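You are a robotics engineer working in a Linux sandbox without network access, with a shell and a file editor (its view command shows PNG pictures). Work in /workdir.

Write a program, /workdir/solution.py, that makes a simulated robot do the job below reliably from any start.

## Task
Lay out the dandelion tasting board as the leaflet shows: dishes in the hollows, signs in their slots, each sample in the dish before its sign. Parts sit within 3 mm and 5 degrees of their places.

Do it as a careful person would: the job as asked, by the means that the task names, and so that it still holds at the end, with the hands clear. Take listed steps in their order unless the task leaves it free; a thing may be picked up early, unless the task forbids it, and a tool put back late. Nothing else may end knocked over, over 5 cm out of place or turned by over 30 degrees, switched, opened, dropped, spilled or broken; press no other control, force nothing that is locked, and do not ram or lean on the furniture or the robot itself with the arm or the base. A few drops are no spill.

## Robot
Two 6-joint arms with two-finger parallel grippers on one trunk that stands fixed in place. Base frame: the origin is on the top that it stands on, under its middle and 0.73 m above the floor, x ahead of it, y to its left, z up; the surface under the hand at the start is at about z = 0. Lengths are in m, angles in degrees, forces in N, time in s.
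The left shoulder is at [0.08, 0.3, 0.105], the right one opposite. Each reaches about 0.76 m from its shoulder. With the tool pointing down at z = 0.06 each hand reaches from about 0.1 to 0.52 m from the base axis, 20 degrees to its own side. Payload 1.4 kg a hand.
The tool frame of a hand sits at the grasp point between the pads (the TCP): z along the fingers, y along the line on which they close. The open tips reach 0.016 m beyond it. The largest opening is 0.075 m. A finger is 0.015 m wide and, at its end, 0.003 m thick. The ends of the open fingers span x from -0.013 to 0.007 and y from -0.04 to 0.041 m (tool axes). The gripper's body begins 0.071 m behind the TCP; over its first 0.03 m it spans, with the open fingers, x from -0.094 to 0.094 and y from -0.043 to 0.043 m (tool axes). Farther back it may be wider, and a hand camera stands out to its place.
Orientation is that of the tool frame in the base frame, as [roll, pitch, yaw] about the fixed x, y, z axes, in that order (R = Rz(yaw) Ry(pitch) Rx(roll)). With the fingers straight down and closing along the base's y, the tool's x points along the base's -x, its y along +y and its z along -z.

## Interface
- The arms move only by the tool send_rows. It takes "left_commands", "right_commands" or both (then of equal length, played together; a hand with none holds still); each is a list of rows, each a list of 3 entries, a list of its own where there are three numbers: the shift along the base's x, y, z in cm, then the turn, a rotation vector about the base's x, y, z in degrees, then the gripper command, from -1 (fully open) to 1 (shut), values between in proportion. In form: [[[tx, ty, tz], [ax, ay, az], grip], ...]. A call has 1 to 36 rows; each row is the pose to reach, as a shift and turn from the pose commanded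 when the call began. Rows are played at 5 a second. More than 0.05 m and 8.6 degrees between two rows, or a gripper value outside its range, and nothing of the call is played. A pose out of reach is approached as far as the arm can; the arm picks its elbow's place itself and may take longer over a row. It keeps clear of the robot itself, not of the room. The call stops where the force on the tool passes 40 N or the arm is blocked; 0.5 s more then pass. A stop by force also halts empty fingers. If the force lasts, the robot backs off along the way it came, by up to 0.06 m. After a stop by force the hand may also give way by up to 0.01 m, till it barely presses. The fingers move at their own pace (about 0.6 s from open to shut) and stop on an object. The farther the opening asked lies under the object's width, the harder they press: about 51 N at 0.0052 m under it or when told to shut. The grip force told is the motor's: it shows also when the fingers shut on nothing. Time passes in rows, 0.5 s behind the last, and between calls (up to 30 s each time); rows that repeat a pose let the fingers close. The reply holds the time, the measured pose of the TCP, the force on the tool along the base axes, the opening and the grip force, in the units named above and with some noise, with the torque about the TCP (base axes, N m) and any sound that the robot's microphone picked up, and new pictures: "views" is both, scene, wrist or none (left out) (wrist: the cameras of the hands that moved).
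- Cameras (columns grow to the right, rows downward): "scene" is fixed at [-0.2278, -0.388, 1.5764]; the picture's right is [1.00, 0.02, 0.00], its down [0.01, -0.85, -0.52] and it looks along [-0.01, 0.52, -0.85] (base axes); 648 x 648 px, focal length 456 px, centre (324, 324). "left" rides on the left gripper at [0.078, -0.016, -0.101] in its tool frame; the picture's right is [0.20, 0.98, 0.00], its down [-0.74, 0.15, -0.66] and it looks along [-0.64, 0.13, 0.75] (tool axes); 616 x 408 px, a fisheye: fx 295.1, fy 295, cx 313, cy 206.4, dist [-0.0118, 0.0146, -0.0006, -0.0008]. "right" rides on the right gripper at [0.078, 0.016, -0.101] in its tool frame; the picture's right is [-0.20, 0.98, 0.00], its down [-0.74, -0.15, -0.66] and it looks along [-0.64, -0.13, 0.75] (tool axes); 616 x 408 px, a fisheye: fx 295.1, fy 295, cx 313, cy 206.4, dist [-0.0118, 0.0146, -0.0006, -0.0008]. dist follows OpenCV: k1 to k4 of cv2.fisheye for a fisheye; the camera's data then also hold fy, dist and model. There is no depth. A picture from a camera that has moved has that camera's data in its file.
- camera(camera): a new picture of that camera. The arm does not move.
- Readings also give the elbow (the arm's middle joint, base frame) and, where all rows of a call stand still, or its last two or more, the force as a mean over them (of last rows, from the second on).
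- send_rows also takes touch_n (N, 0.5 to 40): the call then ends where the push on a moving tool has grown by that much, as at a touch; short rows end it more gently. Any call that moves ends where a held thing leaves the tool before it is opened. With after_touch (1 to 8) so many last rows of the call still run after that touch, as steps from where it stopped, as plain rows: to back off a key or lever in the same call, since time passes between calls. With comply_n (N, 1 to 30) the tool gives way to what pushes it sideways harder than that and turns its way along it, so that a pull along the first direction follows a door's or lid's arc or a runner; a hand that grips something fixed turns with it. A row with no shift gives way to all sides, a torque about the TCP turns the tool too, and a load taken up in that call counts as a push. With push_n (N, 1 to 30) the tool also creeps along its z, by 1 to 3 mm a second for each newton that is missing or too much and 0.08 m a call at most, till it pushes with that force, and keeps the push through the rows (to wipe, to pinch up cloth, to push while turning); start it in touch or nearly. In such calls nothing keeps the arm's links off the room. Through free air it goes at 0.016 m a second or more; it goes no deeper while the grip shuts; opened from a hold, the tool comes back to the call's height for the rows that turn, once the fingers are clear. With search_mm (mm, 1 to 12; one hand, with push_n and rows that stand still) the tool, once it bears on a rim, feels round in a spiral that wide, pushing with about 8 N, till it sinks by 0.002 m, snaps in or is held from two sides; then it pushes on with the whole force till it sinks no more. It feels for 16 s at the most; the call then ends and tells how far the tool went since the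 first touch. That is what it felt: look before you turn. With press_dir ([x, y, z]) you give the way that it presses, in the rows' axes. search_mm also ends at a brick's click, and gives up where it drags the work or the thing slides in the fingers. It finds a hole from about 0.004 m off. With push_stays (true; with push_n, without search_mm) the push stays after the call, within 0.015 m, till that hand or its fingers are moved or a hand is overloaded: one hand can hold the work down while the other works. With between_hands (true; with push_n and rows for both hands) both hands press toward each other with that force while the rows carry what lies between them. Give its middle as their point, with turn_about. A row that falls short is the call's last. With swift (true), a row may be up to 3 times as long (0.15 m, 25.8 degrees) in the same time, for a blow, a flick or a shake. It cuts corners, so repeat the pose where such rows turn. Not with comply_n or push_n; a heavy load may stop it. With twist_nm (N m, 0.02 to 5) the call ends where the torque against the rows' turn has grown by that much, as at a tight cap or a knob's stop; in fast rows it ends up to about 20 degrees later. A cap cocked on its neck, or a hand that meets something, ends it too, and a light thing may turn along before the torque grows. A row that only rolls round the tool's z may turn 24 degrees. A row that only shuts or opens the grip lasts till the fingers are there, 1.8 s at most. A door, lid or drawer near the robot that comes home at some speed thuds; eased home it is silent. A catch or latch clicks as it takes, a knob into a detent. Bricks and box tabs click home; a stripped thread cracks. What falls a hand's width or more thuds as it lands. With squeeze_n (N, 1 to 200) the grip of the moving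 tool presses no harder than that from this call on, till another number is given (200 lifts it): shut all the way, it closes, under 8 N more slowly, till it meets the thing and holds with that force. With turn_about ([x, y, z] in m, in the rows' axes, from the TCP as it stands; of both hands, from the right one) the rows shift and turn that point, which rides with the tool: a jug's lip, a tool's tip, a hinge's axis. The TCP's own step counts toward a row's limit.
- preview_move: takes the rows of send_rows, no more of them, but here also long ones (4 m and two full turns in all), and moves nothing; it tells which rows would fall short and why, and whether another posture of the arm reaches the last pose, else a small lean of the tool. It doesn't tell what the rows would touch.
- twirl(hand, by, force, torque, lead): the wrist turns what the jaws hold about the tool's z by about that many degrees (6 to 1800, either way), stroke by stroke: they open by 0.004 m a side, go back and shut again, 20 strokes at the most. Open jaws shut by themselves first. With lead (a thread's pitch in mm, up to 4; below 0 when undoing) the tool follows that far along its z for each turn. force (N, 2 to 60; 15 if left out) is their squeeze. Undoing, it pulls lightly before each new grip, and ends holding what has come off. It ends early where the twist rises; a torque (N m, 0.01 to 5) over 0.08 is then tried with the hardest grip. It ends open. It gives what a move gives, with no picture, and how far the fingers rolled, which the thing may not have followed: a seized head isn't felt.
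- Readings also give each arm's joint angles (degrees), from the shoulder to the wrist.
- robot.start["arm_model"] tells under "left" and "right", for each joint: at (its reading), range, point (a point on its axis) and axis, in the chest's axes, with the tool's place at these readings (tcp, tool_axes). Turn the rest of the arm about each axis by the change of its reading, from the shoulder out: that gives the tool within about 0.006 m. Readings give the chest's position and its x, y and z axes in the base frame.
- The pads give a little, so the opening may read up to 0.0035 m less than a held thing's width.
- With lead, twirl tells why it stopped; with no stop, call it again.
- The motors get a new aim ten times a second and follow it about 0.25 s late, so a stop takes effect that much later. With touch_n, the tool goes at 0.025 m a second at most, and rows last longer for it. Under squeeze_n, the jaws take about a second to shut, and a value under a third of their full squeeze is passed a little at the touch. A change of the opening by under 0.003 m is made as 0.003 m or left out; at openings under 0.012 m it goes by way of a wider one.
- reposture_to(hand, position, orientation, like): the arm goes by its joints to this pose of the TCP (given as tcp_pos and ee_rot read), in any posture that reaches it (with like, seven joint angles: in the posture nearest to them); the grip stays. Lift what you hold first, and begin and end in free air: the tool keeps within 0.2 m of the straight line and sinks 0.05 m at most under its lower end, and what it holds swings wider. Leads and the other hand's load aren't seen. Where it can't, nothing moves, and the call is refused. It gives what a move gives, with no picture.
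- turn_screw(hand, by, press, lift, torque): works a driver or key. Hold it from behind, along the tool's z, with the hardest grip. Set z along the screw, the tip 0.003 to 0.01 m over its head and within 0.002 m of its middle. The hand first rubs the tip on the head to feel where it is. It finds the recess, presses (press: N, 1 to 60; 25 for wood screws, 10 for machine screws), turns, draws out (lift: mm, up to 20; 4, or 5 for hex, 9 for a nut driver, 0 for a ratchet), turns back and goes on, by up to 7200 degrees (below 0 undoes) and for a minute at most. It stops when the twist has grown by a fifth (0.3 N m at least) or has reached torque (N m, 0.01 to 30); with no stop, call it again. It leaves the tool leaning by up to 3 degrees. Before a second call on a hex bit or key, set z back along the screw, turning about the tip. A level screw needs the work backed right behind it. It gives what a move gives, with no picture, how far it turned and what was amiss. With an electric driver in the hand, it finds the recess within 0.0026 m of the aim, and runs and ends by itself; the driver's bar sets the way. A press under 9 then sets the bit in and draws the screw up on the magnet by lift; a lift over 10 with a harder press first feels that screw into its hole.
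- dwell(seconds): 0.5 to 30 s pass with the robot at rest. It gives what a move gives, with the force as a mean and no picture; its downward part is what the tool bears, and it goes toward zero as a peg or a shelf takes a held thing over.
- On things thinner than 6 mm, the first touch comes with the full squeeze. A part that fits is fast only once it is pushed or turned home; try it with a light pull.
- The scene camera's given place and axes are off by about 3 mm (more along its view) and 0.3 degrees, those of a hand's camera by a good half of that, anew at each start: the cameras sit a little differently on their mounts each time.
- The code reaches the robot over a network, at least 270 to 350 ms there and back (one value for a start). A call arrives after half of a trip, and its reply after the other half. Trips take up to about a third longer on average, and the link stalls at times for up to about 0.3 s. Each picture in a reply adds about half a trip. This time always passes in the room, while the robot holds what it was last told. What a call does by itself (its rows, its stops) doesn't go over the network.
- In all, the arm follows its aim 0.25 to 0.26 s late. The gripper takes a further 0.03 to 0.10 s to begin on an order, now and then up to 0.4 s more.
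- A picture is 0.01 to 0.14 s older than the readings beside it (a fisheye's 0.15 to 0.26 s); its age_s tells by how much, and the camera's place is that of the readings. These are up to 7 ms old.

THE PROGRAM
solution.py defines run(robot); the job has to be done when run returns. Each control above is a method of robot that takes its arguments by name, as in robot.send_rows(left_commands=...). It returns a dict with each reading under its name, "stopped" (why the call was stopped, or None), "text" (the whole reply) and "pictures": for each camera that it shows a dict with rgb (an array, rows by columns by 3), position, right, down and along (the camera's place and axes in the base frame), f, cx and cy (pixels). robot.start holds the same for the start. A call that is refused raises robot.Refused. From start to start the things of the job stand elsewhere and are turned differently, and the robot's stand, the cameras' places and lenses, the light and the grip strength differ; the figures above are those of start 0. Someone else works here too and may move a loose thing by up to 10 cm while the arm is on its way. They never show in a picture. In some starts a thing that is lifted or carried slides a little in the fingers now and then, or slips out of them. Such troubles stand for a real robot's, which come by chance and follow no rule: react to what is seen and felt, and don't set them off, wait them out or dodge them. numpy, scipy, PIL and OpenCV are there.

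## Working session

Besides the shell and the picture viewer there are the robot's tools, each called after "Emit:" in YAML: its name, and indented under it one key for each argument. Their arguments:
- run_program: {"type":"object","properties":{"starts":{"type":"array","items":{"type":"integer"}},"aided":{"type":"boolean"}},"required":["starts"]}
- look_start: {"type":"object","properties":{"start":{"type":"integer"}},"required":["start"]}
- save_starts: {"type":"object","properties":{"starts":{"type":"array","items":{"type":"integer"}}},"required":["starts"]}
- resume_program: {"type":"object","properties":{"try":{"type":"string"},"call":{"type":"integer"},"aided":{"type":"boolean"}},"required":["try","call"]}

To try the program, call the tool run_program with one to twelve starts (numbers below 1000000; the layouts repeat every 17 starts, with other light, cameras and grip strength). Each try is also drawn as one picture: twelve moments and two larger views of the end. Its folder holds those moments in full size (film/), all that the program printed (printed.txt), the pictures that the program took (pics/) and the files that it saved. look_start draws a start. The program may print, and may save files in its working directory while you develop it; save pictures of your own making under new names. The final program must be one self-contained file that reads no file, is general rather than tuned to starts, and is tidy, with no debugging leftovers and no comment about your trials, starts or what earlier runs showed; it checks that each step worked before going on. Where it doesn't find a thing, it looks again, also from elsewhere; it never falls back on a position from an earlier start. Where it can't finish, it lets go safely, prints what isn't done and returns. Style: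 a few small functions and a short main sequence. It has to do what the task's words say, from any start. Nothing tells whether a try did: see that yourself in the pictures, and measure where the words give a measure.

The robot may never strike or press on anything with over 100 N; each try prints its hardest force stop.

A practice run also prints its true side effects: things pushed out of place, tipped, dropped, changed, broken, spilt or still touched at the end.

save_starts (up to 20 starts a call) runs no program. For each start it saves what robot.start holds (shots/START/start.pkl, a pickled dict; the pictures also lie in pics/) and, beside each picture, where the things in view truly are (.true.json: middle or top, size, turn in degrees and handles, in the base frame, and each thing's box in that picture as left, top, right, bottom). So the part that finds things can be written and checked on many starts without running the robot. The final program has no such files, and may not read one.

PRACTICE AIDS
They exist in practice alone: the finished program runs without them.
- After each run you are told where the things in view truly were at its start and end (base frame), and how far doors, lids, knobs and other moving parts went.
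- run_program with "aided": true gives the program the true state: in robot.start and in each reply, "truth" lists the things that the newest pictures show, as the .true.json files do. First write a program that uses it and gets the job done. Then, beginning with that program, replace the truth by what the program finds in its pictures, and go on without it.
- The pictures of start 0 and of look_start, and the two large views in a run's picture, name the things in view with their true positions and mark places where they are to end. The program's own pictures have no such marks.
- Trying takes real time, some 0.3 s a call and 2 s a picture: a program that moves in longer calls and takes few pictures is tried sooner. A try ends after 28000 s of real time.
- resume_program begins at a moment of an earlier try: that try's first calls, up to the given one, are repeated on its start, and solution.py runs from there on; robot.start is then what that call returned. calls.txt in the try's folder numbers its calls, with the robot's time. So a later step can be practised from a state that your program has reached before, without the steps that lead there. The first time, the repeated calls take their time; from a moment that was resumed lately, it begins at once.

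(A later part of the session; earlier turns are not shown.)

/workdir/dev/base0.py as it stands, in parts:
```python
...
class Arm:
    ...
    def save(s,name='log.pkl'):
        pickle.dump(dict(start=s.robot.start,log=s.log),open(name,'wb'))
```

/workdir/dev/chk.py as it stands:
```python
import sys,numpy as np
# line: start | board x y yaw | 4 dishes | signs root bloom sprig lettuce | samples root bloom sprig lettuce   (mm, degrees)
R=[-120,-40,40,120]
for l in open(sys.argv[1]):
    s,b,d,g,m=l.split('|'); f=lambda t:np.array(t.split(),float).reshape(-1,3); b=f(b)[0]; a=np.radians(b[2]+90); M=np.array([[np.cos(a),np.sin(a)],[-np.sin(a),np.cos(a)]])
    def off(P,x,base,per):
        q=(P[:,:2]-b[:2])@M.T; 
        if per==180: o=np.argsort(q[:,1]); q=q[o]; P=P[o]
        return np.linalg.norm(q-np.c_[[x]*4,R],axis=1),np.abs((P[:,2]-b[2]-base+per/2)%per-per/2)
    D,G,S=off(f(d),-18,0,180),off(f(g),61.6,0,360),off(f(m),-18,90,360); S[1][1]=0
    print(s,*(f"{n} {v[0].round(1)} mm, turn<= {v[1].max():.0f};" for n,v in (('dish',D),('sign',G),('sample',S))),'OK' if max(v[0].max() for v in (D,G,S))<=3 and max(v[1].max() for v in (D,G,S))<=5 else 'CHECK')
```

```bash
cd /workdir/dev; cat > r33.txt <<'E'
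301|386 225 -91|364 105 -92 366 186 -91 368 266 -91 370 346 -92|445 103 -92 446 183 -92 449 263 -92 450 343 -92|364 105 -1 365 185 -110 367 266 -1 369 345 -2
226|357 357 -92|335 238 -92 340 399 -92 337 318 -92 343 479 -92|416 235 -92 418 316 -92 421 395 -93 423 475 -93|334 238 -2 337 317 23 339 398 0 342 479 -2
227|401 326 -95|373 208 -95 380 288 -95 387 368 -95 394 448 -95|453 201 -95 460 281 -95 466 361 -94 473 441 -95|373 209 -5 380 286 8 386 368 -5 393 448 -5
228|389 331 -89|371 210 -89 370 291 -89 369 452 -89 371 370 -89|452 212 -89 451 292 -89 451 372 -90 449 452 -90|372 210 1 371 291 -103 371 370 0 369 451 0
230|414 307 -94|392 268 -94 386 188 86 398 348 -94 406 428 -94|467 182 -95 473 262 -95 479 342 -95 485 421 -95|386 188 -4 392 266 3 398 348 -4 404 428 -4
231|393 368 -94|366 250 -94 379 409 -94 373 330 -94 384 489 -94|447 244 -95 453 323 -94 458 404 -94 464 483 -95|367 250 -4 372 329 21 378 409 -7 384 489 -5
232|399 362 -92|375 243 -92 379 323 -92 383 403 -92 385 483 -92|455 240 -92 459 320 -92 462 400 -93 465 480 -92|376 242 -2 378 322 50 383 403 -2 386 483 -2
234|426 321 -90|407 281 -90 406 202 -90 407 361 -90 407 442 -90|488 201 -90 488 281 -90 488 361 -91 488 441 -91|406 201 0 406 280 112 406 361 0 407 441 0
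235|388 361 -89|371 242 -89 368 402 91 368 482 -89 369 321 -89|452 242 -90 449 322 -89 449 402 -90 448 483 -89|370 242 1 369 320 2 368 401 1 367 482 1
236|393 376 -90|374 257 -90 374 336 -90 375 416 -89 375 497 -90|456 257 -90 455 336 -90 455 417 -91 455 496 -90|376 257 0 374 336 17 376 416 1 374 497 0
E
python3 chk.py r33.txt; python3 chk2.py r33.txt; cat chk2.py
```

```text
301 dish [1.9 1.5 1.  0.7] mm, turn<= 1; sign [1.1 1.3 1.2 1. ] mm, turn<= 1; sample [1.9 2.3 1.8 1.1] mm, turn<= 1; OK
226 dish [0.3 0.7 1.5 1.5] mm, turn<= 0; sign [1.6 1.4 1.1 0.3] mm, turn<= 1; sample [0.9 0.9 1.5 1.9] mm, turn<= 2; OK
227 dish [0.4 0.5 0.7 1. ] mm, turn<= 0; sign [1.1 1.1 0.5 0.8] mm, turn<= 1; sample [1.  1.8 0.8 1. ] mm, turn<= 0; OK
228 dish [2.2 1.7 1.  1.3] mm, turn<= 0; sign [0.7 0.3 1.1 0.5] mm, turn<= 1; sample [1.3 0.8 1.  0.3] mm, turn<= 1; OK
230 dish [1.8 1.3 0.8 1.6] mm, turn<= 0; sign [1.  0.9 1.  1.8] mm, turn<= 1; sample [1.8 2.7 0.8 0.4] mm, turn<= 0; OK
231 dish [0.8 1.  1.2 0.6] mm, turn<= 0; sign [0.9 1.6 0.9 1.2] mm, turn<= 1; sample [0.6 0.4 0.2 0.6] mm, turn<= 3; OK
232 dish [1.8 0.7 0.7 0.5] mm, turn<= 0; sign [1.4 0.2 0.2 0.3] mm, turn<= 1; sample [1.1 1.7 0.7 0.9] mm, turn<= 0; OK
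234 dish [2.2 1.  1.  1.4] mm, turn<= 0; sign [0.4 0.4 0.4 0.4] mm, turn<= 1; sample [2.  2.2 2.  1. ] mm, turn<= 0; OK
235 dish [1.7 1.7 1.9 1.3] mm, turn<= 0; sign [0.3 1.3 0.1 1.1] mm, turn<= 1; sample [2.5 1.8 1.3 1.6] mm, turn<= 0; OK
236 dish [1.4 1.  0.  1. ] mm, turn<= 1; sign [1.7 0.4 1.1 0.4] mm, turn<= 1; sample [1.4 1.  1.  1.4] mm, turn<= 1; OK
301 yaw -91.4 dish<=1.1 sign<=0.8 samples [0.8 1.7 1.8 1.6] turn<=1 OK
226 yaw -91.8 dish<=1.3 sign<=1.0 samples [1.5 1.5 1.7 1.7] turn<=2 OK
227 yaw -94.8 dish<=0.8 sign<=0.6 samples [0.9 1.9 0.9 0.9] turn<=0 OK
228 yaw -89.4 dish<=1.6 sign<=1.0 samples [1.  0.3 1.1 0.5] turn<=1 OK
230 yaw -94.4 dish<=1.3 sign<=0.7 samples [1.1 2.4 1.3 1.5] turn<=0 OK
231 yaw -94.1 dish<=0.9 sign<=1.2 samples [0.4 0.8 0.4 0.1] turn<=3 OK
232 yaw -92.3 dish<=0.9 sign<=0.4 samples [1.2 1.5 0.7 0.4] turn<=0 OK
234 yaw -90.1 dish<=1.8 sign<=0.7 samples [1.7 2.2 2.  1.1] turn<=0 OK
235 yaw -89.2 dish<=1.4 sign<=1.1 samples [1.6 1.7 1.2 1.4] turn<=0 OK
236 yaw -89.9 dish<=1.5 sign<=1.2 samples [0.9 1.3 0.9 1.3] turn<=1 OK
dish mean [[-0.9, 0.1], [-0.8, 0.0], [-0.3, 0.1], [-0.2, 0.6]] sd [[0.4, 0.6], [0.6, 0.3], [0.7, 0.6], [0.5, 0.4]]
sign mean [[0.6, -0.1], [0.2, -0.1], [0.4, 0.1], [0.2, -0.0]] sd [[0.4, 0.3], [0.5, 0.3], [0.3, 0.3], [0.2, 0.4]]
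sample mean [[-0.6, -0.0], [-1.0, -1.0], [-0.7, -0.1], [-0.8, 0.3]] sd [[0.7, 0.7], [0.6, 0.7], [1.0, 0.4], [0.6, 0.4]]
sample - half dish: mean [[-0.16, -0.07], [-0.63, -0.99], [-0.55, -0.15], [-0.72, -0.01]] sd [[0.8, 0.54], [0.53, 0.64], [0.76, 0.28], [0.67, 0.41]]
sample - dish: mean [[0.3, -0.09], [-0.25, -1.01], [-0.4, -0.22], [-0.6, -0.32]] sd [[0.91, 0.53], [0.64, 0.63], [0.66, 0.4], [0.8, 0.45]]
bloom x [-1.7 -1.1  0.1 -0.3 -1.  -0.6 -1.1 -1.8 -1.3 -1.3] dish x [-0.7 -1.1 -0.1 -1.3 -1.2  0.3 -0.1 -0.8 -1.2 -1.3]
# like chk.py, but the board's rounded pose is refined (within its rounding) from the four signs, which have little play
import sys,numpy as np,itertools
R=np.array([-120,-40,40,120]); ALL=[]
for fn in sys.argv[1:]:
  for l in open(fn):
    s,b,d,g,m=l.split('|'); f=lambda t:np.array(t.split(),float).reshape(-1,3); b0=f(b)[0]
    def loc(P,b):
        a=np.radians(b[2]+90); return (P[:,:2]-b[:2])@np.array([[np.cos(a),np.sin(a)],[-np.sin(a),np.cos(a)]]).T
    D=f(d); D=D[np.argsort(loc(D,b0)[:,1])]
    C=[b0+c for c in itertools.product(np.linspace(-.5,.5,7),np.linspace(-.5,.5,7),np.linspace(-.5,.5,11))]
    w=np.array([np.sum((loc(f(g),c)-np.c_[[61.6]*4,R])**2)/.55**2+np.sum((loc(D,c)-np.c_[[-18]*4,R])**2)/.8**2 for c in C]); w=np.exp(-.5*(w-w.min())); b=w@np.array(C)/w.sum()
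    e=[loc(P,b)-np.c_[[x]*4,R] for P,x in ((D,-18),(f(g),61.6),(f(m),-18))]; ALL.append(e)
    n=[np.linalg.norm(v,axis=1) for v in e]; t=np.abs((f(m)[:,2]-b[2]-90+180)%360-180); t[1]=0
    print(s,'yaw %.1f'%b[2],'dish<=%.1f sign<=%.1f'%(n[0].max(),n[1].max()),'samples',n[2].round(1),'turn<=%.0f'%t.max(),'OK' if np.max(n)<=3 else 'OVER')
A=np.array(ALL)
for k,n in enumerate(('dish','sign','sample')): print(n,'mean',A[:,k].mean(0).round(1).tolist(),'sd',A[:,k].std(0).round(1).tolist())
r=A[:,2]-A[:,0]/2; print('sample - half dish: mean',r.mean(0).round(2).tolist(),'sd',r.std(0).round(2).tolist())
r=A[:,2]-A[:,0]; print('sample - dish: mean',r.mean(0).round(2).tolist(),'sd',r.std(0).round(2).tolist())
print('bloom x',A[:,2,1,0].round(1),'dish x',A[:,0,1,0].round(1))
```

View /workdir/runs/033_start301/film.png

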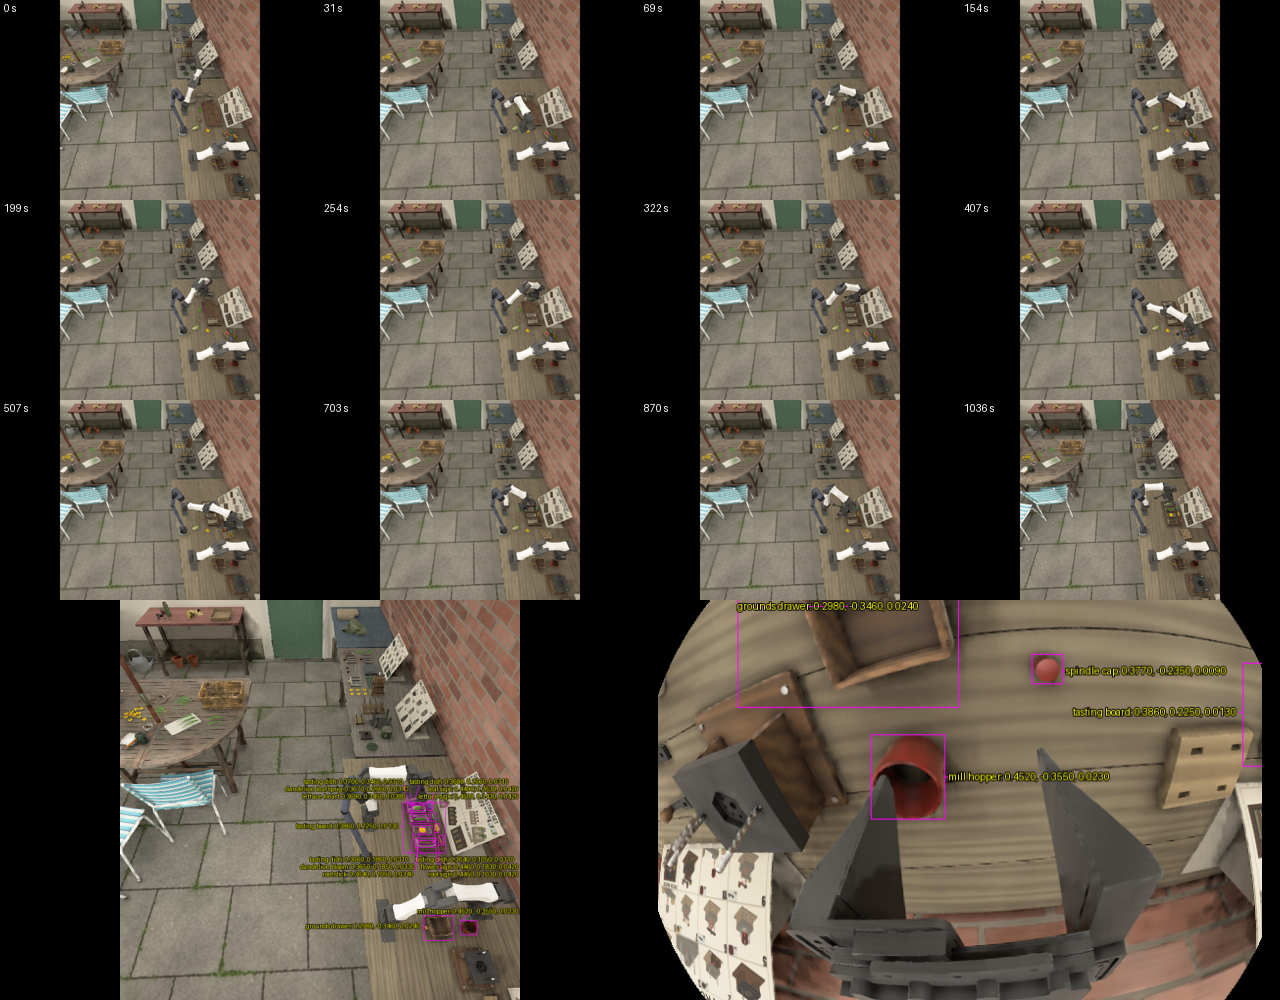

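```bash
cd /workdir/runs; for s in 227 230 234; do echo == $s; grep -n -i "left the tool" 033_start$s/calls.txt | cut -c1-300; done; head -5 033_start227/calls.txt | cut -c1-250; ls 033_start301/pics | tail -6; cat /tmp/sheet.py
```

```text
== 227
== 230
== 234
1 6.9 s send_rows
2 11.2 s send_rows
3 15.4 s send_rows
4 19.6 s send_rows
5 23.8 s send_rows
355_left.json
355_left.png
356_left.json
356_left.png
357_left.json
357_left.png
import sys,glob
from PIL import Image, ImageDraw
run,lo,hi,out=sys.argv[1],int(sys.argv[2]),int(sys.argv[3]),sys.argv[4]
step=int(sys.argv[5]) if len(sys.argv)>5 else 1
fs=[f for f in sorted(glob.glob(f'/workdir/runs/{run}/pics/*_left.png')) if lo<=int(f[-12:-9])<=hi][::step]
w,h,n=(308,204,6) if len(fs)<=48 else (205,136,9)
W=Image.new('RGB',(w*n,h*((len(fs)+n-1)//n)))
for k,f in enumerate(fs):
    im=Image.open(f).convert('RGB').resize((w,h)); ImageDraw.Draw(im).text((3,3),f[-12:-9],fill=(255,255,0)); W.paste(im,(w*(k%n),h*(k//n)))
W.save(out); print(len(fs))
```

```bash
cd /workdir/runs; python3 - <<'E'
from PIL import Image, ImageDraw
import glob
S=[301,226,227,228,230,231,232,234,235,236]
W=Image.new('RGB',(462*4,306*3))
for k,s in enumerate(S):
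    f=sorted(glob.glob(f'033_start{s}/pics/*_left.png'))[-1]
    im=Image.open(f).convert('RGB').resize((462,306)); ImageDraw.Draw(im).text((3,3),str(s),fill=(255,255,0)); W.paste(im,(462*(k%4),306*(k//4)))
W.save('/tmp/ends33.png')
E
for s in 227 230 234; do python3 /tmp/sheet.py 033_start$s 20 330 /tmp/s$s.png 3; done
```

```text
52
53
50
```

View /tmp/ends33.png

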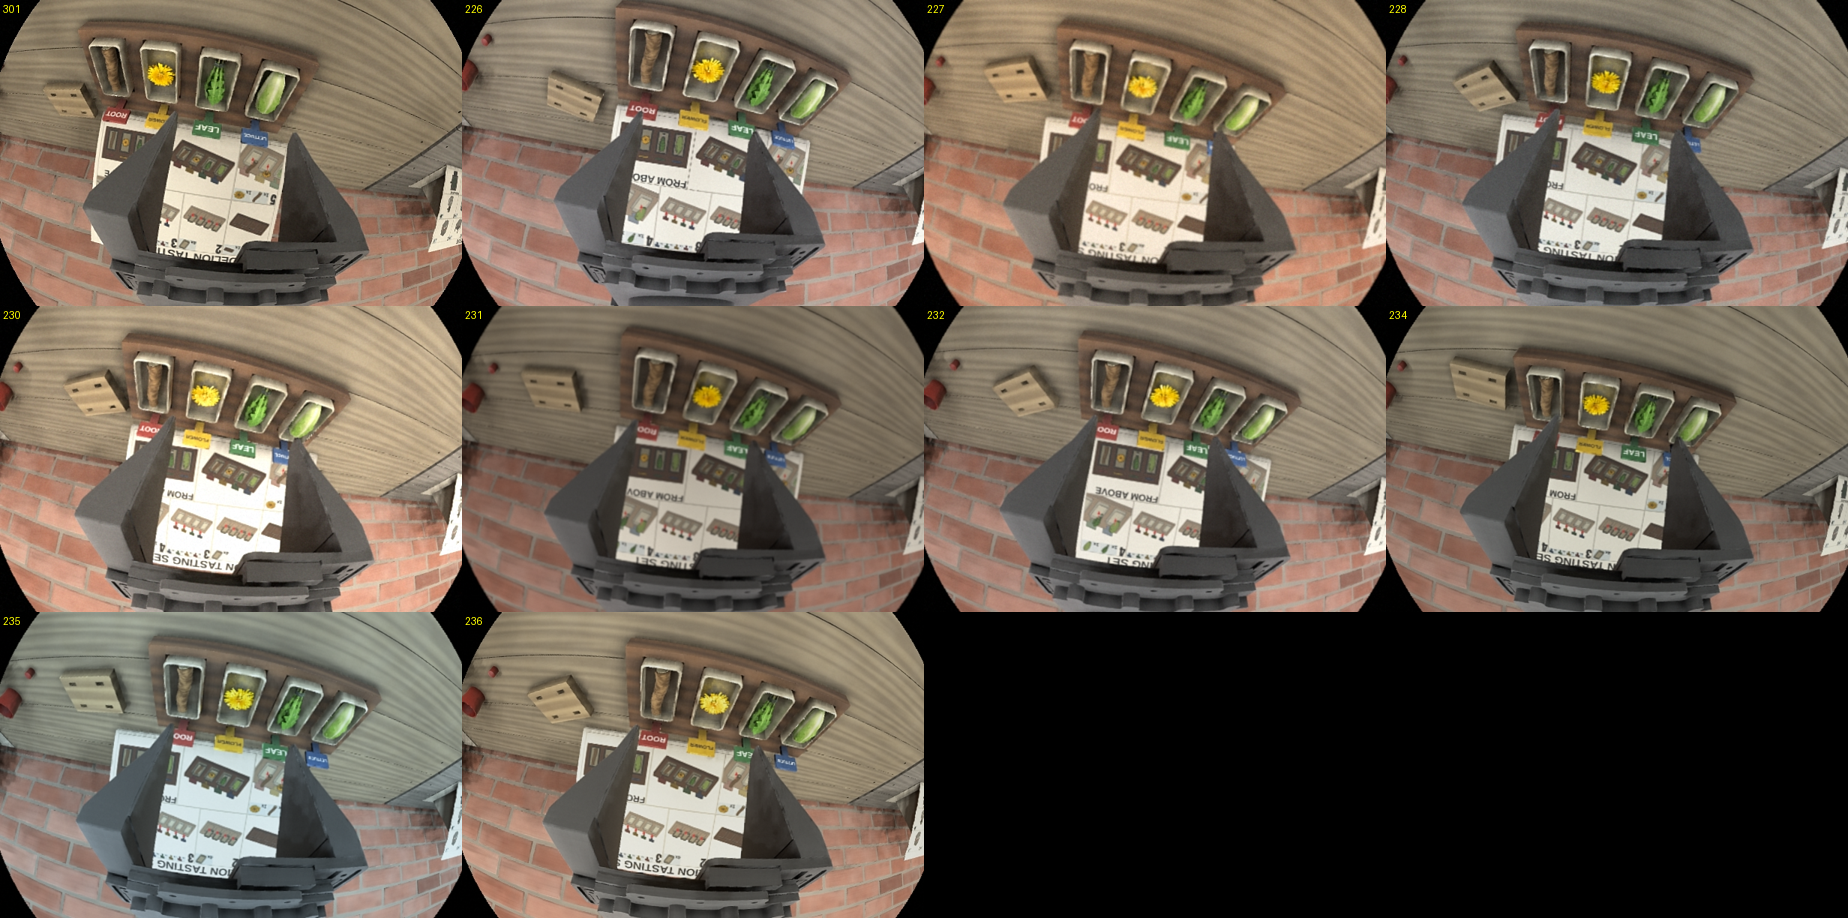

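Emit:
run_program:
  starts: [237,238,239,257,241,242,263,318,335,247]
  aided: false

```text
start 237: the program ran to its end; ended at 1025 s after 308 calls; force stops 0; side effects: none; picture: runs/034_start237/film.png
truly, at the start (base frame, m): tasting board middle [0.403, 0.32, 0.013], turned -93.0 degrees; tasting dish middle [0.283, 0.552, 0.011], turned -83.0 degrees; lettuce sign middle [0.389, 0.045, 0.038], turned -90.0 degrees; lettuce heart middle [0.241, 0.012, 0.014], turned 20.0 degrees; tasting dish middle [0.276, 0.664, 0.011], turned -94.0 degrees; leaf sign middle [0.445, 0.105, 0.038], turned -90.0 degrees; dandelion leaf sprig middle [0.24, 0.412, 0.01], turned -79.0 degrees; tasting dish middle [0.485, 0.545, 0.011], turned -85.0 degrees; flower sign middle [0.445, 0.045, 0.038], turned -90.0 degrees; dandelion bloom middle [0.315, 0.09, 0.009], turned -106.0 degrees; tasting dish middle [0.468, 0.663, 0.011], turned -95.0 degrees; root sign middle [0.389, 0.105, 0.038], turned -90.0 degrees; root stick middle [0.238, 0.285, 0.01], turned 72.0 degrees; mill hopper middle [0.452, -0.255, 0.023], turned -90.0 degrees; grounds drawer middle [0.298, -0.246, 0.024], turned -86.0 degrees; spindle cap middle [0.377, -0.135, 0.009], turned -90.0 degrees
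truly, at the end (base frame, m): tasting board middle [0.403, 0.32, 0.013], turned -93.0 degrees; tasting dish middle [0.38, 0.201, 0.031], turned -93.0 degrees; lettuce sign middle [0.47, 0.437, 0.042], turned -93.0 degrees; lettuce heart middle [0.39, 0.441, 0.038], turned -3.0 degrees; tasting dish middle [0.382, 0.281, 0.031], turned -92.0 degrees; leaf sign middle [0.467, 0.357, 0.042], turned -94.0 degrees; dandelion leaf sprig middle [0.387, 0.36, 0.034], turned -2.0 degrees; tasting dish middle [0.387, 0.36, 0.031], turned -92.0 degrees; flower sign middle [0.463, 0.277, 0.042], turned -93.0 degrees; dandelion bloom middle [0.382, 0.28, 0.033], turned 20.0 degrees; tasting dish middle [0.39, 0.441, 0.031], turned -93.0 degrees; root sign middle [0.46, 0.197, 0.042], turned -92.0 degrees; root stick middle [0.38, 0.2, 0.034], turned -2.0 degrees; mill hopper middle [0.452, -0.255, 0.023], turned -90.0 degrees; grounds drawer middle [0.298, -0.246, 0.024], turned -86.0 degrees; spindle cap middle [0.377, -0.135, 0.009], turned -90.0 degrees
Trying again: the dish for the sprig is no longer where it was
The board is laid out.

start 238: the program ran to its end; ended at 1038 s after 311 calls; force stops 0; side effects: none; picture: runs/034_start238/film.png
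truly, at the start (base frame, m): tasting board middle [0.414, 0.311, 0.013], turned -81.0 degrees; tasting dish middle [0.248, 0.547, 0.011], turned -97.0 degrees; lettuce sign middle [0.438, -0.004, 0.038], turned -87.0 degrees; lettuce heart middle [0.203, 0.115, 0.014], turned 19.0 degrees; tasting dish middle [0.222, 0.635, 0.011], turned -105.0 degrees; leaf sign middle [0.491, 0.059, 0.038], turned -87.0 degrees; dandelion leaf sprig middle [0.228, 0.43, 0.01], turned -89.0 degrees; tasting dish middle [0.464, 0.556, 0.011], turned -83.0 degrees; flower sign middle [0.494, -0.001, 0.038], turned -87.0 degrees; dandelion bloom middle [0.311, 0.076, 0.009], turned -68.0 degrees; tasting dish middle [0.458, 0.67, 0.011], turned -79.0 degrees; root sign middle [0.435, 0.056, 0.038], turned -87.0 degrees; root stick middle [0.219, 0.25, 0.01], turned 72.0 degrees; mill hopper middle [0.452, -0.255, 0.023], turned -90.0 degrees; grounds drawer middle [0.298, -0.246, 0.024], turned -86.0 degrees; spindle cap middle [0.377, -0.135, 0.009], turned -90.0 degrees
truly, at the end (base frame, m): tasting board middle [0.414, 0.311, 0.013], turned -81.0 degrees; tasting dish middle [0.414, 0.19, 0.031], turned -81.0 degrees; lettuce sign middle [0.458, 0.44, 0.042], turned -82.0 degrees; lettuce heart middle [0.377, 0.427, 0.038], turned 9.0 degrees; tasting dish middle [0.402, 0.269, 0.031], turned -81.0 degrees; leaf sign middle [0.47, 0.36, 0.042], turned -81.0 degrees; dandelion leaf sprig middle [0.391, 0.35, 0.034], turned 8.0 degrees; tasting dish middle [0.39, 0.348, 0.031], turned -81.0 degrees; flower sign middle [0.482, 0.281, 0.042], turned -82.0 degrees; dandelion bloom middle [0.401, 0.269, 0.033], turned -118.0 degrees; tasting dish middle [0.378, 0.428, 0.031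], turned -81.0 degrees; root sign middle [0.494, 0.202, 0.042], turned -82.0 degrees; root stick middle [0.413, 0.19, 0.034], turned 9.0 degrees; mill hopper middle [0.452, -0.255, 0.023], turned -90.0 degrees; grounds drawer middle [0.298, -0.246, 0.024], turned -86.0 degrees; spindle cap middle [0.377, -0.135, 0.009], turned -90.0 degrees
The board is laid out.

start 239: the program ran to its end; ended at 1075 s after 320 calls; force stops 0; side effects: none; picture: runs/034_start239/film.png
truly, at the start (base frame, m): tasting board middle [0.428, 0.309, 0.013], turned -86.0 degrees; tasting dish middle [0.284, 0.55, 0.011], turned -91.0 degrees; lettuce sign middle [0.419, 0.025, 0.038], turned -99.0 degrees; lettuce heart middle [0.334, 0.024, 0.014], turned -19.0 degrees; tasting dish middle [0.253, 0.646, 0.011], turned -94.0 degrees; leaf sign middle [0.484, 0.076, 0.038], turned -99.0 degrees; dandelion leaf sprig middle [0.263, 0.37, 0.01], turned -108.0 degrees; tasting dish middle [0.409, 0.545, 0.011], turned -71.0 degrees; flower sign middle [0.475, 0.017, 0.038], turned -99.0 degrees; dandelion bloom middle [0.24, 0.121, 0.009], turned -116.0 degrees; tasting dish middle [0.551, 0.603, 0.011], turned -85.0 degrees; root sign middle [0.428, 0.085, 0.038], turned -99.0 degrees; root stick middle [0.281, 0.207, 0.01], turned 95.0 degrees; mill hopper middle [0.452, -0.255, 0.023], turned -90.0 degrees; grounds drawer middle [0.298, -0.246, 0.024], turned -86.0 degrees; spindle cap middle [0.377, -0.135, 0.009], turned -90.0 degrees
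truly, at the end (base frame, m): tasting board middle [0.428, 0.309, 0.013], turned -86.0 degrees; tasting dish middle [0.417, 0.188, 0.031], turned -86.0 degrees; lettuce sign middle [0.482, 0.433, 0.042], turned -86.0 degrees; lettuce heart middle [0.4, 0.428, 0.038], turned 3.0 degrees; tasting dish middle [0.411, 0.268, 0.031], turned -86.0 degrees; leaf sign middle [0.487, 0.353, 0.042], turned -86.0 degrees; dandelion leaf sprig middle [0.407, 0.347, 0.034], turned 4.0 degrees; tasting dish middle [0.406, 0.348, 0.031], turned -86.0 degrees; flower sign middle [0.492, 0.273, 0.042], turned -86.0 degrees; dandelion bloom middle [0.41, 0.267, 0.033], turned -162.0 degrees; tasting dish middle [0.402, 0.428, 0.031], turned -87.0 degrees; root sign middle [0.498, 0.193, 0.042], turned -86.0 degrees; root stick middle [0.417, 0.188, 0.034], turned 4.0 degrees; mill hopper middle [0.452, -0.255, 0.023], turned -90.0 degrees; grounds drawer middle [0.298, -0.246, 0.024], turned -86.0 degrees; spindle cap middle [0.377, -0.135, 0.009], turned -90.0 degrees
Trying again: stopped in row 5 (left hand): the held thing left the tool; the commanded pose is now the measured one
The board is laid out.

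start 257: the program ran to its end; ended at 1079 s after 319 calls; force stops 0; side effects: none; picture: runs/034_start257/film.png
truly, at the start (base frame, m): tasting board middle [0.418, 0.208, 0.013], turned -91.0 degrees; tasting dish middle [0.191, 0.443, 0.011], turned -115.0 degrees; lettuce sign middle [0.439, -0.09, 0.038], turned -100.0 degrees; lettuce heart middle [0.168, 0.025, 0.014], turned 33.0 degrees; tasting dish middle [0.29, 0.556, 0.011], turned -80.0 degrees; leaf sign middle [0.505, -0.04, 0.038], turned -100.0 degrees; dandelion leaf sprig middle [0.266, 0.282, 0.01], turned -107.0 degrees; tasting dish middle [0.404, 0.436, 0.011], turned -97.0 degrees; flower sign middle [0.494, -0.099, 0.038], turned -100.0 degrees; dandelion bloom middle [0.274, 0.066, 0.009], turned -85.0 degrees; tasting dish middle [0.439, 0.551, 0.011], turned -124.0 degrees; root sign middle [0.45, -0.031, 0.038], turned -100.0 degrees; root stick middle [0.209, 0.155, 0.01], turned 69.0 degrees; mill hopper middle [0.452, -0.355, 0.023], turned -90.0 degrees; spindle cap middle [0.377, -0.235, 0.009], turned -90.0 degrees; grounds drawer middle [0.298, -0.346, 0.024], turned -86.0 degrees
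truly, at the end (base frame, m): tasting board middle [0.418, 0.208, 0.013], turned -91.0 degrees; tasting dish middle [0.396, 0.087, 0.031], turned -91.0 degrees; lettuce sign middle [0.483, 0.327, 0.042], turned -91.0 degrees; lettuce heart middle [0.401, 0.329, 0.038], turned -2.0 degrees; tasting dish middle [0.398, 0.167, 0.031], turned -91.0 degrees; leaf sign middle [0.481, 0.246, 0.042], turned -91.0 degrees; dandelion leaf sprig middle [0.401, 0.248, 0.034], turned -3.0 degrees; tasting dish middle [0.4, 0.248, 0.031], turned -91.0 degrees; flower sign middle [0.479, 0.166, 0.042], turned -91.0 degrees; dandelion bloom middle [0.397, 0.167, 0.033], turned -113.0 degrees; tasting dish middle [0.402, 0.328, 0.031], turned 89.0 degrees; root sign middle [0.477, 0.086, 0.042], turned -92.0 degrees; root stick middle [0.397, 0.088, 0.034], turned -1.0 degrees; mill hopper middle [0.452, -0.355, 0.023], turned -90.0 degrees; spindle cap middle [0.377, -0.235, 0.009], turned -90.0 degrees; grounds drawer middle [0.298, -0.346, 0.024], turned -86.0 degrees
Trying again: stopped in row 5 (left hand): the held thing left the tool; the commanded pose is now the measured one
Trying again: the dish for the sprig is no longer where it was
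The board is laid out.

start 241: the program ran to its end; ended at 978 s after 286 calls; force stops 0; side effects: none; picture: runs/034_start241/film.png
truly, at the start (base frame, m): tasting board middle [0.362, 0.366, 0.013], turned -94.0 degrees; tasting dish middle [0.232, 0.602, 0.011], turned -96.0 degrees; lettuce sign middle [0.383, 0.054, 0.038], turned -74.0 degrees; lettuce heart middle [0.261, 0.032, 0.014], turned -35.0 degrees; tasting dish middle [0.17, 0.705, 0.011], turned -58.0 degrees; leaf sign middle [0.42, 0.127, 0.038], turned -74.0 degrees; dandelion leaf sprig middle [0.177, 0.386, 0.01], turned -57.0 degrees; tasting dish middle [0.395, 0.599, 0.011], turned -90.0 degrees; flower sign middle [0.436, 0.069, 0.038], turned -74.0 degrees; dandelion bloom middle [0.134, 0.165, 0.009], turned -86.0 degrees; tasting dish middle [0.432, 0.681, 0.011], turned -80.0 degrees; root sign middle [0.366, 0.111, 0.038], turned -74.0 degrees; root stick middle [0.201, 0.227, 0.01], turned 82.0 degrees; mill hopper middle [0.402, -0.205, 0.023], turned -90.0 degrees; tasting leaflet middle [0.578, 0.371, 0.133], turned -91.0 degrees; grounds drawer middle [0.248, -0.196, 0.024], turned -86.0 degrees
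truly, at the end (base frame, m): tasting board middle [0.362, 0.366, 0.013], turned -94.0 degrees; tasting dish middle [0.335, 0.249, 0.031], turned -94.0 degrees; lettuce sign middle [0.433, 0.482, 0.042], turned -94.0 degrees; lettuce heart middle [0.353, 0.486, 0.038], turned -4.0 degrees; tasting dish middle [0.346, 0.408, 0.031], turned -94.0 degrees; leaf sign middle [0.427, 0.401, 0.042], turned -94.0 degrees; dandelion leaf sprig middle [0.347, 0.407, 0.034], turned -4.0 degrees; tasting dish middle [0.34, 0.328, 0.031], turned -94.0 degrees; flower sign middle [0.421, 0.321, 0.042], turned -94.0 degrees; dandelion bloom middle [0.339, 0.326, 0.033], turned 28.0 degrees; tasting dish middle [0.354, 0.487, 0.031], turned -94.0 degrees; root sign middle [0.416, 0.242, 0.042], turned -94.0 degrees; root stick middle [0.334, 0.248, 0.034], turned -4.0 degrees; mill hopper middle [0.402, -0.205, 0.023], turned -90.0 degrees; grounds drawer middle [0.248, -0.196, 0.024], turned -86.0 degrees; burr spindle middle [0.397, -0.505, 0.073], turned -90.0 degrees
The board is laid out.

start 242: the program ran to its end; ended at 1009 s after 302 calls; force stops 0; side effects: none; picture: runs/034_start242/film.png
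truly, at the start (base frame, m): tasting board middle [0.393, 0.372, 0.013], turned -94.0 degrees; tasting dish middle [0.204, 0.564, 0.011], turned -103.0 degrees; lettuce sign middle [0.38, 0.026, 0.038], turned -98.0 degrees; lettuce heart middle [0.216, 0.078, 0.014], turned -4.0 degrees; tasting dish middle [0.279, 0.685, 0.011], turned -123.0 degrees; leaf sign middle [0.444, 0.078, 0.038], turned -98.0 degrees; dandelion leaf sprig middle [0.236, 0.464, 0.01], turned -77.0 degrees; tasting dish middle [0.454, 0.599, 0.011], turned -99.0 degrees; flower sign middle [0.436, 0.019, 0.038], turned -98.0 degrees; dandelion bloom middle [0.231, 0.164, 0.009], turned -114.0 degrees; tasting dish middle [0.429, 0.719, 0.011], turned -92.0 degrees; root sign middle [0.388, 0.086, 0.038], turned -98.0 degrees; root stick middle [0.225, 0.308, 0.01], turned 113.0 degrees; mill hopper middle [0.452, -0.205, 0.023], turned -90.0 degrees; grounds drawer middle [0.298, -0.196, 0.024], turned -86.0 degrees; tasting leaflet middle [0.613, 0.335, 0.133], turned -86.0 degrees
truly, at the end (base frame, m): tasting board middle [0.393, 0.372, 0.013], turned -94.0 degrees; tasting dish middle [0.368, 0.254, 0.031], turned -94.0 degrees; lettuce sign middle [0.463, 0.488, 0.042], turned -94.0 degrees; lettuce heart middle [0.382, 0.493, 0.038], turned -4.0 degrees; tasting dish middle [0.372, 0.334, 0.031], turned 86.0 degrees; leaf sign middle [0.458, 0.409, 0.042], turned -94.0 degrees; dandelion leaf sprig middle [0.378, 0.413, 0.034], turned -3.0 degrees; tasting dish middle [0.377, 0.413, 0.031], turned -93.0 degrees; flower sign middle [0.452, 0.328, 0.042], turned -93.0 degrees; dandelion bloom middle [0.371, 0.333, 0.033], turned 9.0 degrees; tasting dish middle [0.382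, 0.494, 0.031], turned -94.0 degrees; root sign middle [0.447, 0.249, 0.042], turned -94.0 degrees; root stick middle [0.367, 0.254, 0.034], turned -4.0 degrees; mill hopper middle [0.452, -0.205, 0.023], turned -90.0 degrees; grounds drawer middle [0.298, -0.196, 0.024], turned -86.0 degrees; burr spindle middle [0.447, -0.505, 0.073], turned -90.0 degrees
The board is laid out.

start 263: the program ran to its end; ended at 1235 s after 394 calls; force stops 0; side effects: none; picture: runs/034_start263/film.png
truly, at the start (base frame, m): tasting board middle [0.344, 0.172, 0.013], turned -92.0 degrees; tasting dish middle [0.248, 0.399, 0.011], turned -86.0 degrees; lettuce sign middle [0.438, -0.113, 0.038], turned -95.0 degrees; lettuce heart middle [0.146, -0.123, 0.014], turned -42.0 degrees; tasting dish middle [0.195, 0.507, 0.011], turned -105.0 degrees; leaf sign middle [0.499, -0.058, 0.038], turned -95.0 degrees; dandelion leaf sprig middle [0.143, 0.216, 0.01], turned -88.0 degrees; tasting dish middle [0.37, 0.399, 0.011], turned -93.0 degrees; flower sign middle [0.494, -0.118, 0.038], turned -95.0 degrees; dandelion bloom middle [0.291, -0.069, 0.009], turned -93.0 degrees; tasting dish middle [0.349, 0.51, 0.011], turned -82.0 degrees; root sign middle [0.443, -0.054, 0.038], turned -95.0 degrees; root stick middle [0.2, 0.059, 0.01], turned 86.0 degrees; spindle cap middle [0.327, -0.285, 0.009], turned -90.0 degrees; mill hopper middle [0.402, -0.405, 0.023], turned -90.0 degrees; tasting leaflet middle [0.564, 0.215, 0.133], turned -86.0 degrees
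truly, at the end (base frame, m): tasting board middle [0.344, 0.172, 0.013], turned -92.0 degrees; tasting dish middle [0.32, 0.053, 0.031], turned -92.0 degrees; lettuce sign middle [0.411, 0.289, 0.042], turned -94.0 degrees; lettuce heart middle [0.331, 0.293, 0.038], turned -2.0 degrees; tasting dish middle [0.33, 0.293, 0.031], turned -92.0 degrees; leaf sign middle [0.408, 0.209, 0.042], turned -93.0 degrees; dandelion leaf sprig middle [0.327, 0.212, 0.034], turned -2.0 degrees; tasting dish middle [0.326, 0.213, 0.031], turned -92.0 degrees; flower sign middle [0.404, 0.129, 0.042], turned -93.0 degrees; dandelion bloom middle [0.323, 0.133, 0.033], turned -115.0 degrees; tasting dish middle [0.323, 0.132, 0.031], turned -92.0 degrees; root sign middle [0.401, 0.049, 0.042], turned -93.0 degrees; root stick middle [0.32, 0.054, 0.034], turned -3.0 degrees; spindle cap middle [0.327, -0.285, 0.009], turned -90.0 degrees; mill hopper middle [0.402, -0.405, 0.023], turned -90.0 degrees; spacer collar middle [0.237, -0.285, 0.008], turned -90.0 degrees
Trying again: the dish for the sprig is no longer where it was
The board is laid out.

start 318: the program ran to its end; ended at 1118 s after 331 calls; force stops 0; side effects: none; picture: runs/034_start318/film.png
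truly, at the start (base frame, m): tasting board middle [0.385, 0.225, 0.013], turned -91.0 degrees; tasting dish middle [0.188, 0.427, 0.011], turned -53.0 degrees; lettuce sign middle [0.493, -0.112, 0.038], turned -70.0 degrees; lettuce heart middle [0.157, 0.04, 0.014], turned 19.0 degrees; tasting dish middle [0.302, 0.527, 0.011], turned -83.0 degrees; leaf sign middle [0.525, -0.036, 0.038], turned -70.0 degrees; dandelion leaf sprig middle [0.254, 0.285, 0.01], turned -94.0 degrees; tasting dish middle [0.415, 0.443, 0.011], turned -90.0 degrees; flower sign middle [0.545, -0.092, 0.038], turned -70.0 degrees; dandelion bloom middle [0.284, -0.001, 0.009], turned -57.0 degrees; tasting dish middle [0.449, 0.521, 0.011], turned -97.0 degrees; root sign middle [0.472, -0.055, 0.038], turned -70.0 degrees; root stick middle [0.214, 0.155, 0.01], turned 103.0 degrees; mill hopper middle [0.452, -0.355, 0.023], turned -90.0 degrees; spindle cap middle [0.377, -0.235, 0.009], turned -90.0 degrees; grounds drawer middle [0.298, -0.346, 0.024], turned -86.0 degrees
truly, at the end (base frame, m): tasting board middle [0.385, 0.225, 0.013], turned -91.0 degrees; tasting dish middle [0.364, 0.105, 0.031], turned -91.0 degrees; lettuce sign middle [0.451, 0.343, 0.042], turned -92.0 degrees; lettuce heart middle [0.37, 0.346, 0.038], turned -2.0 degrees; tasting dish middle [0.366, 0.185, 0.031], turned -91.0 degrees; leaf sign middle [0.449, 0.263, 0.042], turned -92.0 degrees; dandelion leaf sprig middle [0.369, 0.265, 0.034], turned -2.0 degrees; tasting dish middle [0.368, 0.265, 0.031], turned -92.0 degrees; flower sign middle [0.446, 0.183, 0.042], turned -92.0 degrees; dandelion bloom middle [0.365, 0.185, 0.033], turned -100.0 degrees; tasting dish middle [0.37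, 0.345, 0.031], turned -92.0 degrees; root sign middle [0.445, 0.103, 0.042], turned -92.0 degrees; root stick middle [0.363, 0.105, 0.034], turned -2.0 degrees; mill hopper middle [0.452, -0.355, 0.023], turned -90.0 degrees; spindle cap middle [0.377, -0.235, 0.009], turned -90.0 degrees; grounds drawer middle [0.298, -0.346, 0.024], turned -86.0 degrees
The board is laid out.

start 335: the program ran to its end; ended at 1109 s after 322 calls; force stops 0; side effects: none; picture: runs/034_start335/film.png
truly, at the start (base frame, m): tasting board middle [0.385, 0.225, 0.013], turned -91.0 degrees; tasting dish middle [0.188, 0.427, 0.011], turned -53.0 degrees; lettuce sign middle [0.493, -0.112, 0.038], turned -70.0 degrees; lettuce heart middle [0.157, 0.04, 0.014], turned 19.0 degrees; tasting dish middle [0.302, 0.527, 0.011], turned -83.0 degrees; leaf sign middle [0.525, -0.036, 0.038], turned -70.0 degrees; dandelion leaf sprig middle [0.254, 0.285, 0.01], turned -94.0 degrees; tasting dish middle [0.415, 0.443, 0.011], turned -90.0 degrees; flower sign middle [0.545, -0.092, 0.038], turned -70.0 degrees; dandelion bloom middle [0.284, -0.001, 0.009], turned -57.0 degrees; tasting dish middle [0.449, 0.521, 0.011], turned -97.0 degrees; root sign middle [0.472, -0.055, 0.038], turned -70.0 degrees; root stick middle [0.214, 0.155, 0.01], turned 103.0 degrees; mill hopper middle [0.452, -0.355, 0.023], turned -90.0 degrees; spindle cap middle [0.377, -0.235, 0.009], turned -90.0 degrees; grounds drawer middle [0.298, -0.346, 0.024], turned -86.0 degrees
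truly, at the end (base frame, m): tasting board middle [0.386, 0.225, 0.013], turned -91.0 degrees; tasting dish middle [0.364, 0.106, 0.031], turned -91.0 degrees; lettuce sign middle [0.451, 0.343, 0.042], turned -93.0 degrees; lettuce heart middle [0.369, 0.345, 0.038], turned -2.0 degrees; tasting dish middle [0.366, 0.185, 0.031], turned -91.0 degrees; leaf sign middle [0.449, 0.263, 0.042], turned -92.0 degrees; dandelion leaf sprig middle [0.368, 0.264, 0.034], turned -2.0 degrees; tasting dish middle [0.368, 0.266, 0.031], turned -91.0 degrees; flower sign middle [0.446, 0.183, 0.042], turned -92.0 degrees; dandelion bloom middle [0.365, 0.186, 0.033], turned -99.0 degrees; tasting dish middle [0.37, 0.346, 0.031], turned -92.0 degrees; root sign middle [0.445, 0.103, 0.042], turned -91.0 degrees; root stick middle [0.364, 0.106, 0.034], turned -1.0 degrees; mill hopper middle [0.452, -0.355, 0.023], turned -90.0 degrees; spindle cap middle [0.377, -0.235, 0.009], turned -90.0 degrees; grounds drawer middle [0.298, -0.346, 0.024], turned -86.0 degrees
The board is laid out.

start 247: the program ran to its end; ended at 1222 s after 364 calls; force stops 0; side effects: none; picture: runs/034_start247/film.png
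truly, at the start (base frame, m): tasting board middle [0.414, 0.307, 0.013], turned -94.0 degrees; tasting dish middle [0.259, 0.535, 0.011], turned -90.0 degrees; lettuce sign middle [0.463, -0.018, 0.038], turned -57.0 degrees; tasting dish middle [0.248, 0.643, 0.011], turned -124.0 degrees; leaf sign middle [0.478, 0.063, 0.038], turned -57.0 degrees; dandelion leaf sprig middle [0.243, 0.418, 0.01], turned -105.0 degrees; tasting dish middle [0.463, 0.531, 0.011], turned -84.0 degrees; flower sign middle [0.51, 0.013, 0.038], turned -57.0 degrees; dandelion bloom middle [0.357, 0.031, 0.009], turned -111.0 degrees; tasting dish middle [0.432, 0.63, 0.011], turned -94.0 degrees; root sign middle [0.43, 0.033, 0.038], turned -57.0 degrees; root stick middle [0.246, 0.293, 0.01], turned 51.0 degrees; mill hopper middle [0.452, -0.255, 0.023], turned -90.0 degrees; grounds drawer middle [0.298, -0.246, 0.024], turned -86.0 degrees; spindle cap middle [0.377, -0.135, 0.009], turned -90.0 degrees; spacer collar middle [0.287, -0.135, 0.008], turned -90.0 degrees
truly, at the end (base frame, m): tasting board middle [0.414, 0.307, 0.013], turned -94.0 degrees; tasting dish middle [0.386, 0.188, 0.031], turned -94.0 degrees; lettuce sign middle [0.485, 0.422, 0.042], turned -94.0 degrees; lettuce heart middle [0.404, 0.428, 0.038], turned -5.0 degrees; tasting dish middle [0.392, 0.268, 0.031], turned 86.0 degrees; leaf sign middle [0.479, 0.342, 0.042], turned -95.0 degrees; dandelion leaf sprig middle [0.398, 0.348, 0.034], turned -4.0 degrees; tasting dish middle [0.398, 0.348, 0.031], turned -94.0 degrees; flower sign middle [0.473, 0.262, 0.042], turned -94.0 degrees; dandelion bloom middle [0.391, 0.267, 0.033], turned 6.0 degrees; tasting dish middle [0.405, 0.428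, 0.031], turned -95.0 degrees; root sign middle [0.467, 0.182, 0.042], turned -94.0 degrees; root stick middle [0.386, 0.189, 0.034], turned -4.0 degrees; mill hopper middle [0.452, -0.255, 0.023], turned -90.0 degrees; grounds drawer middle [0.298, -0.246, 0.024], turned -86.0 degrees; spindle cap middle [0.377, -0.135, 0.009], turned -90.0 degrees
Trying again: the dish for the lettuce is no longer where it was
The board is laid out.
```

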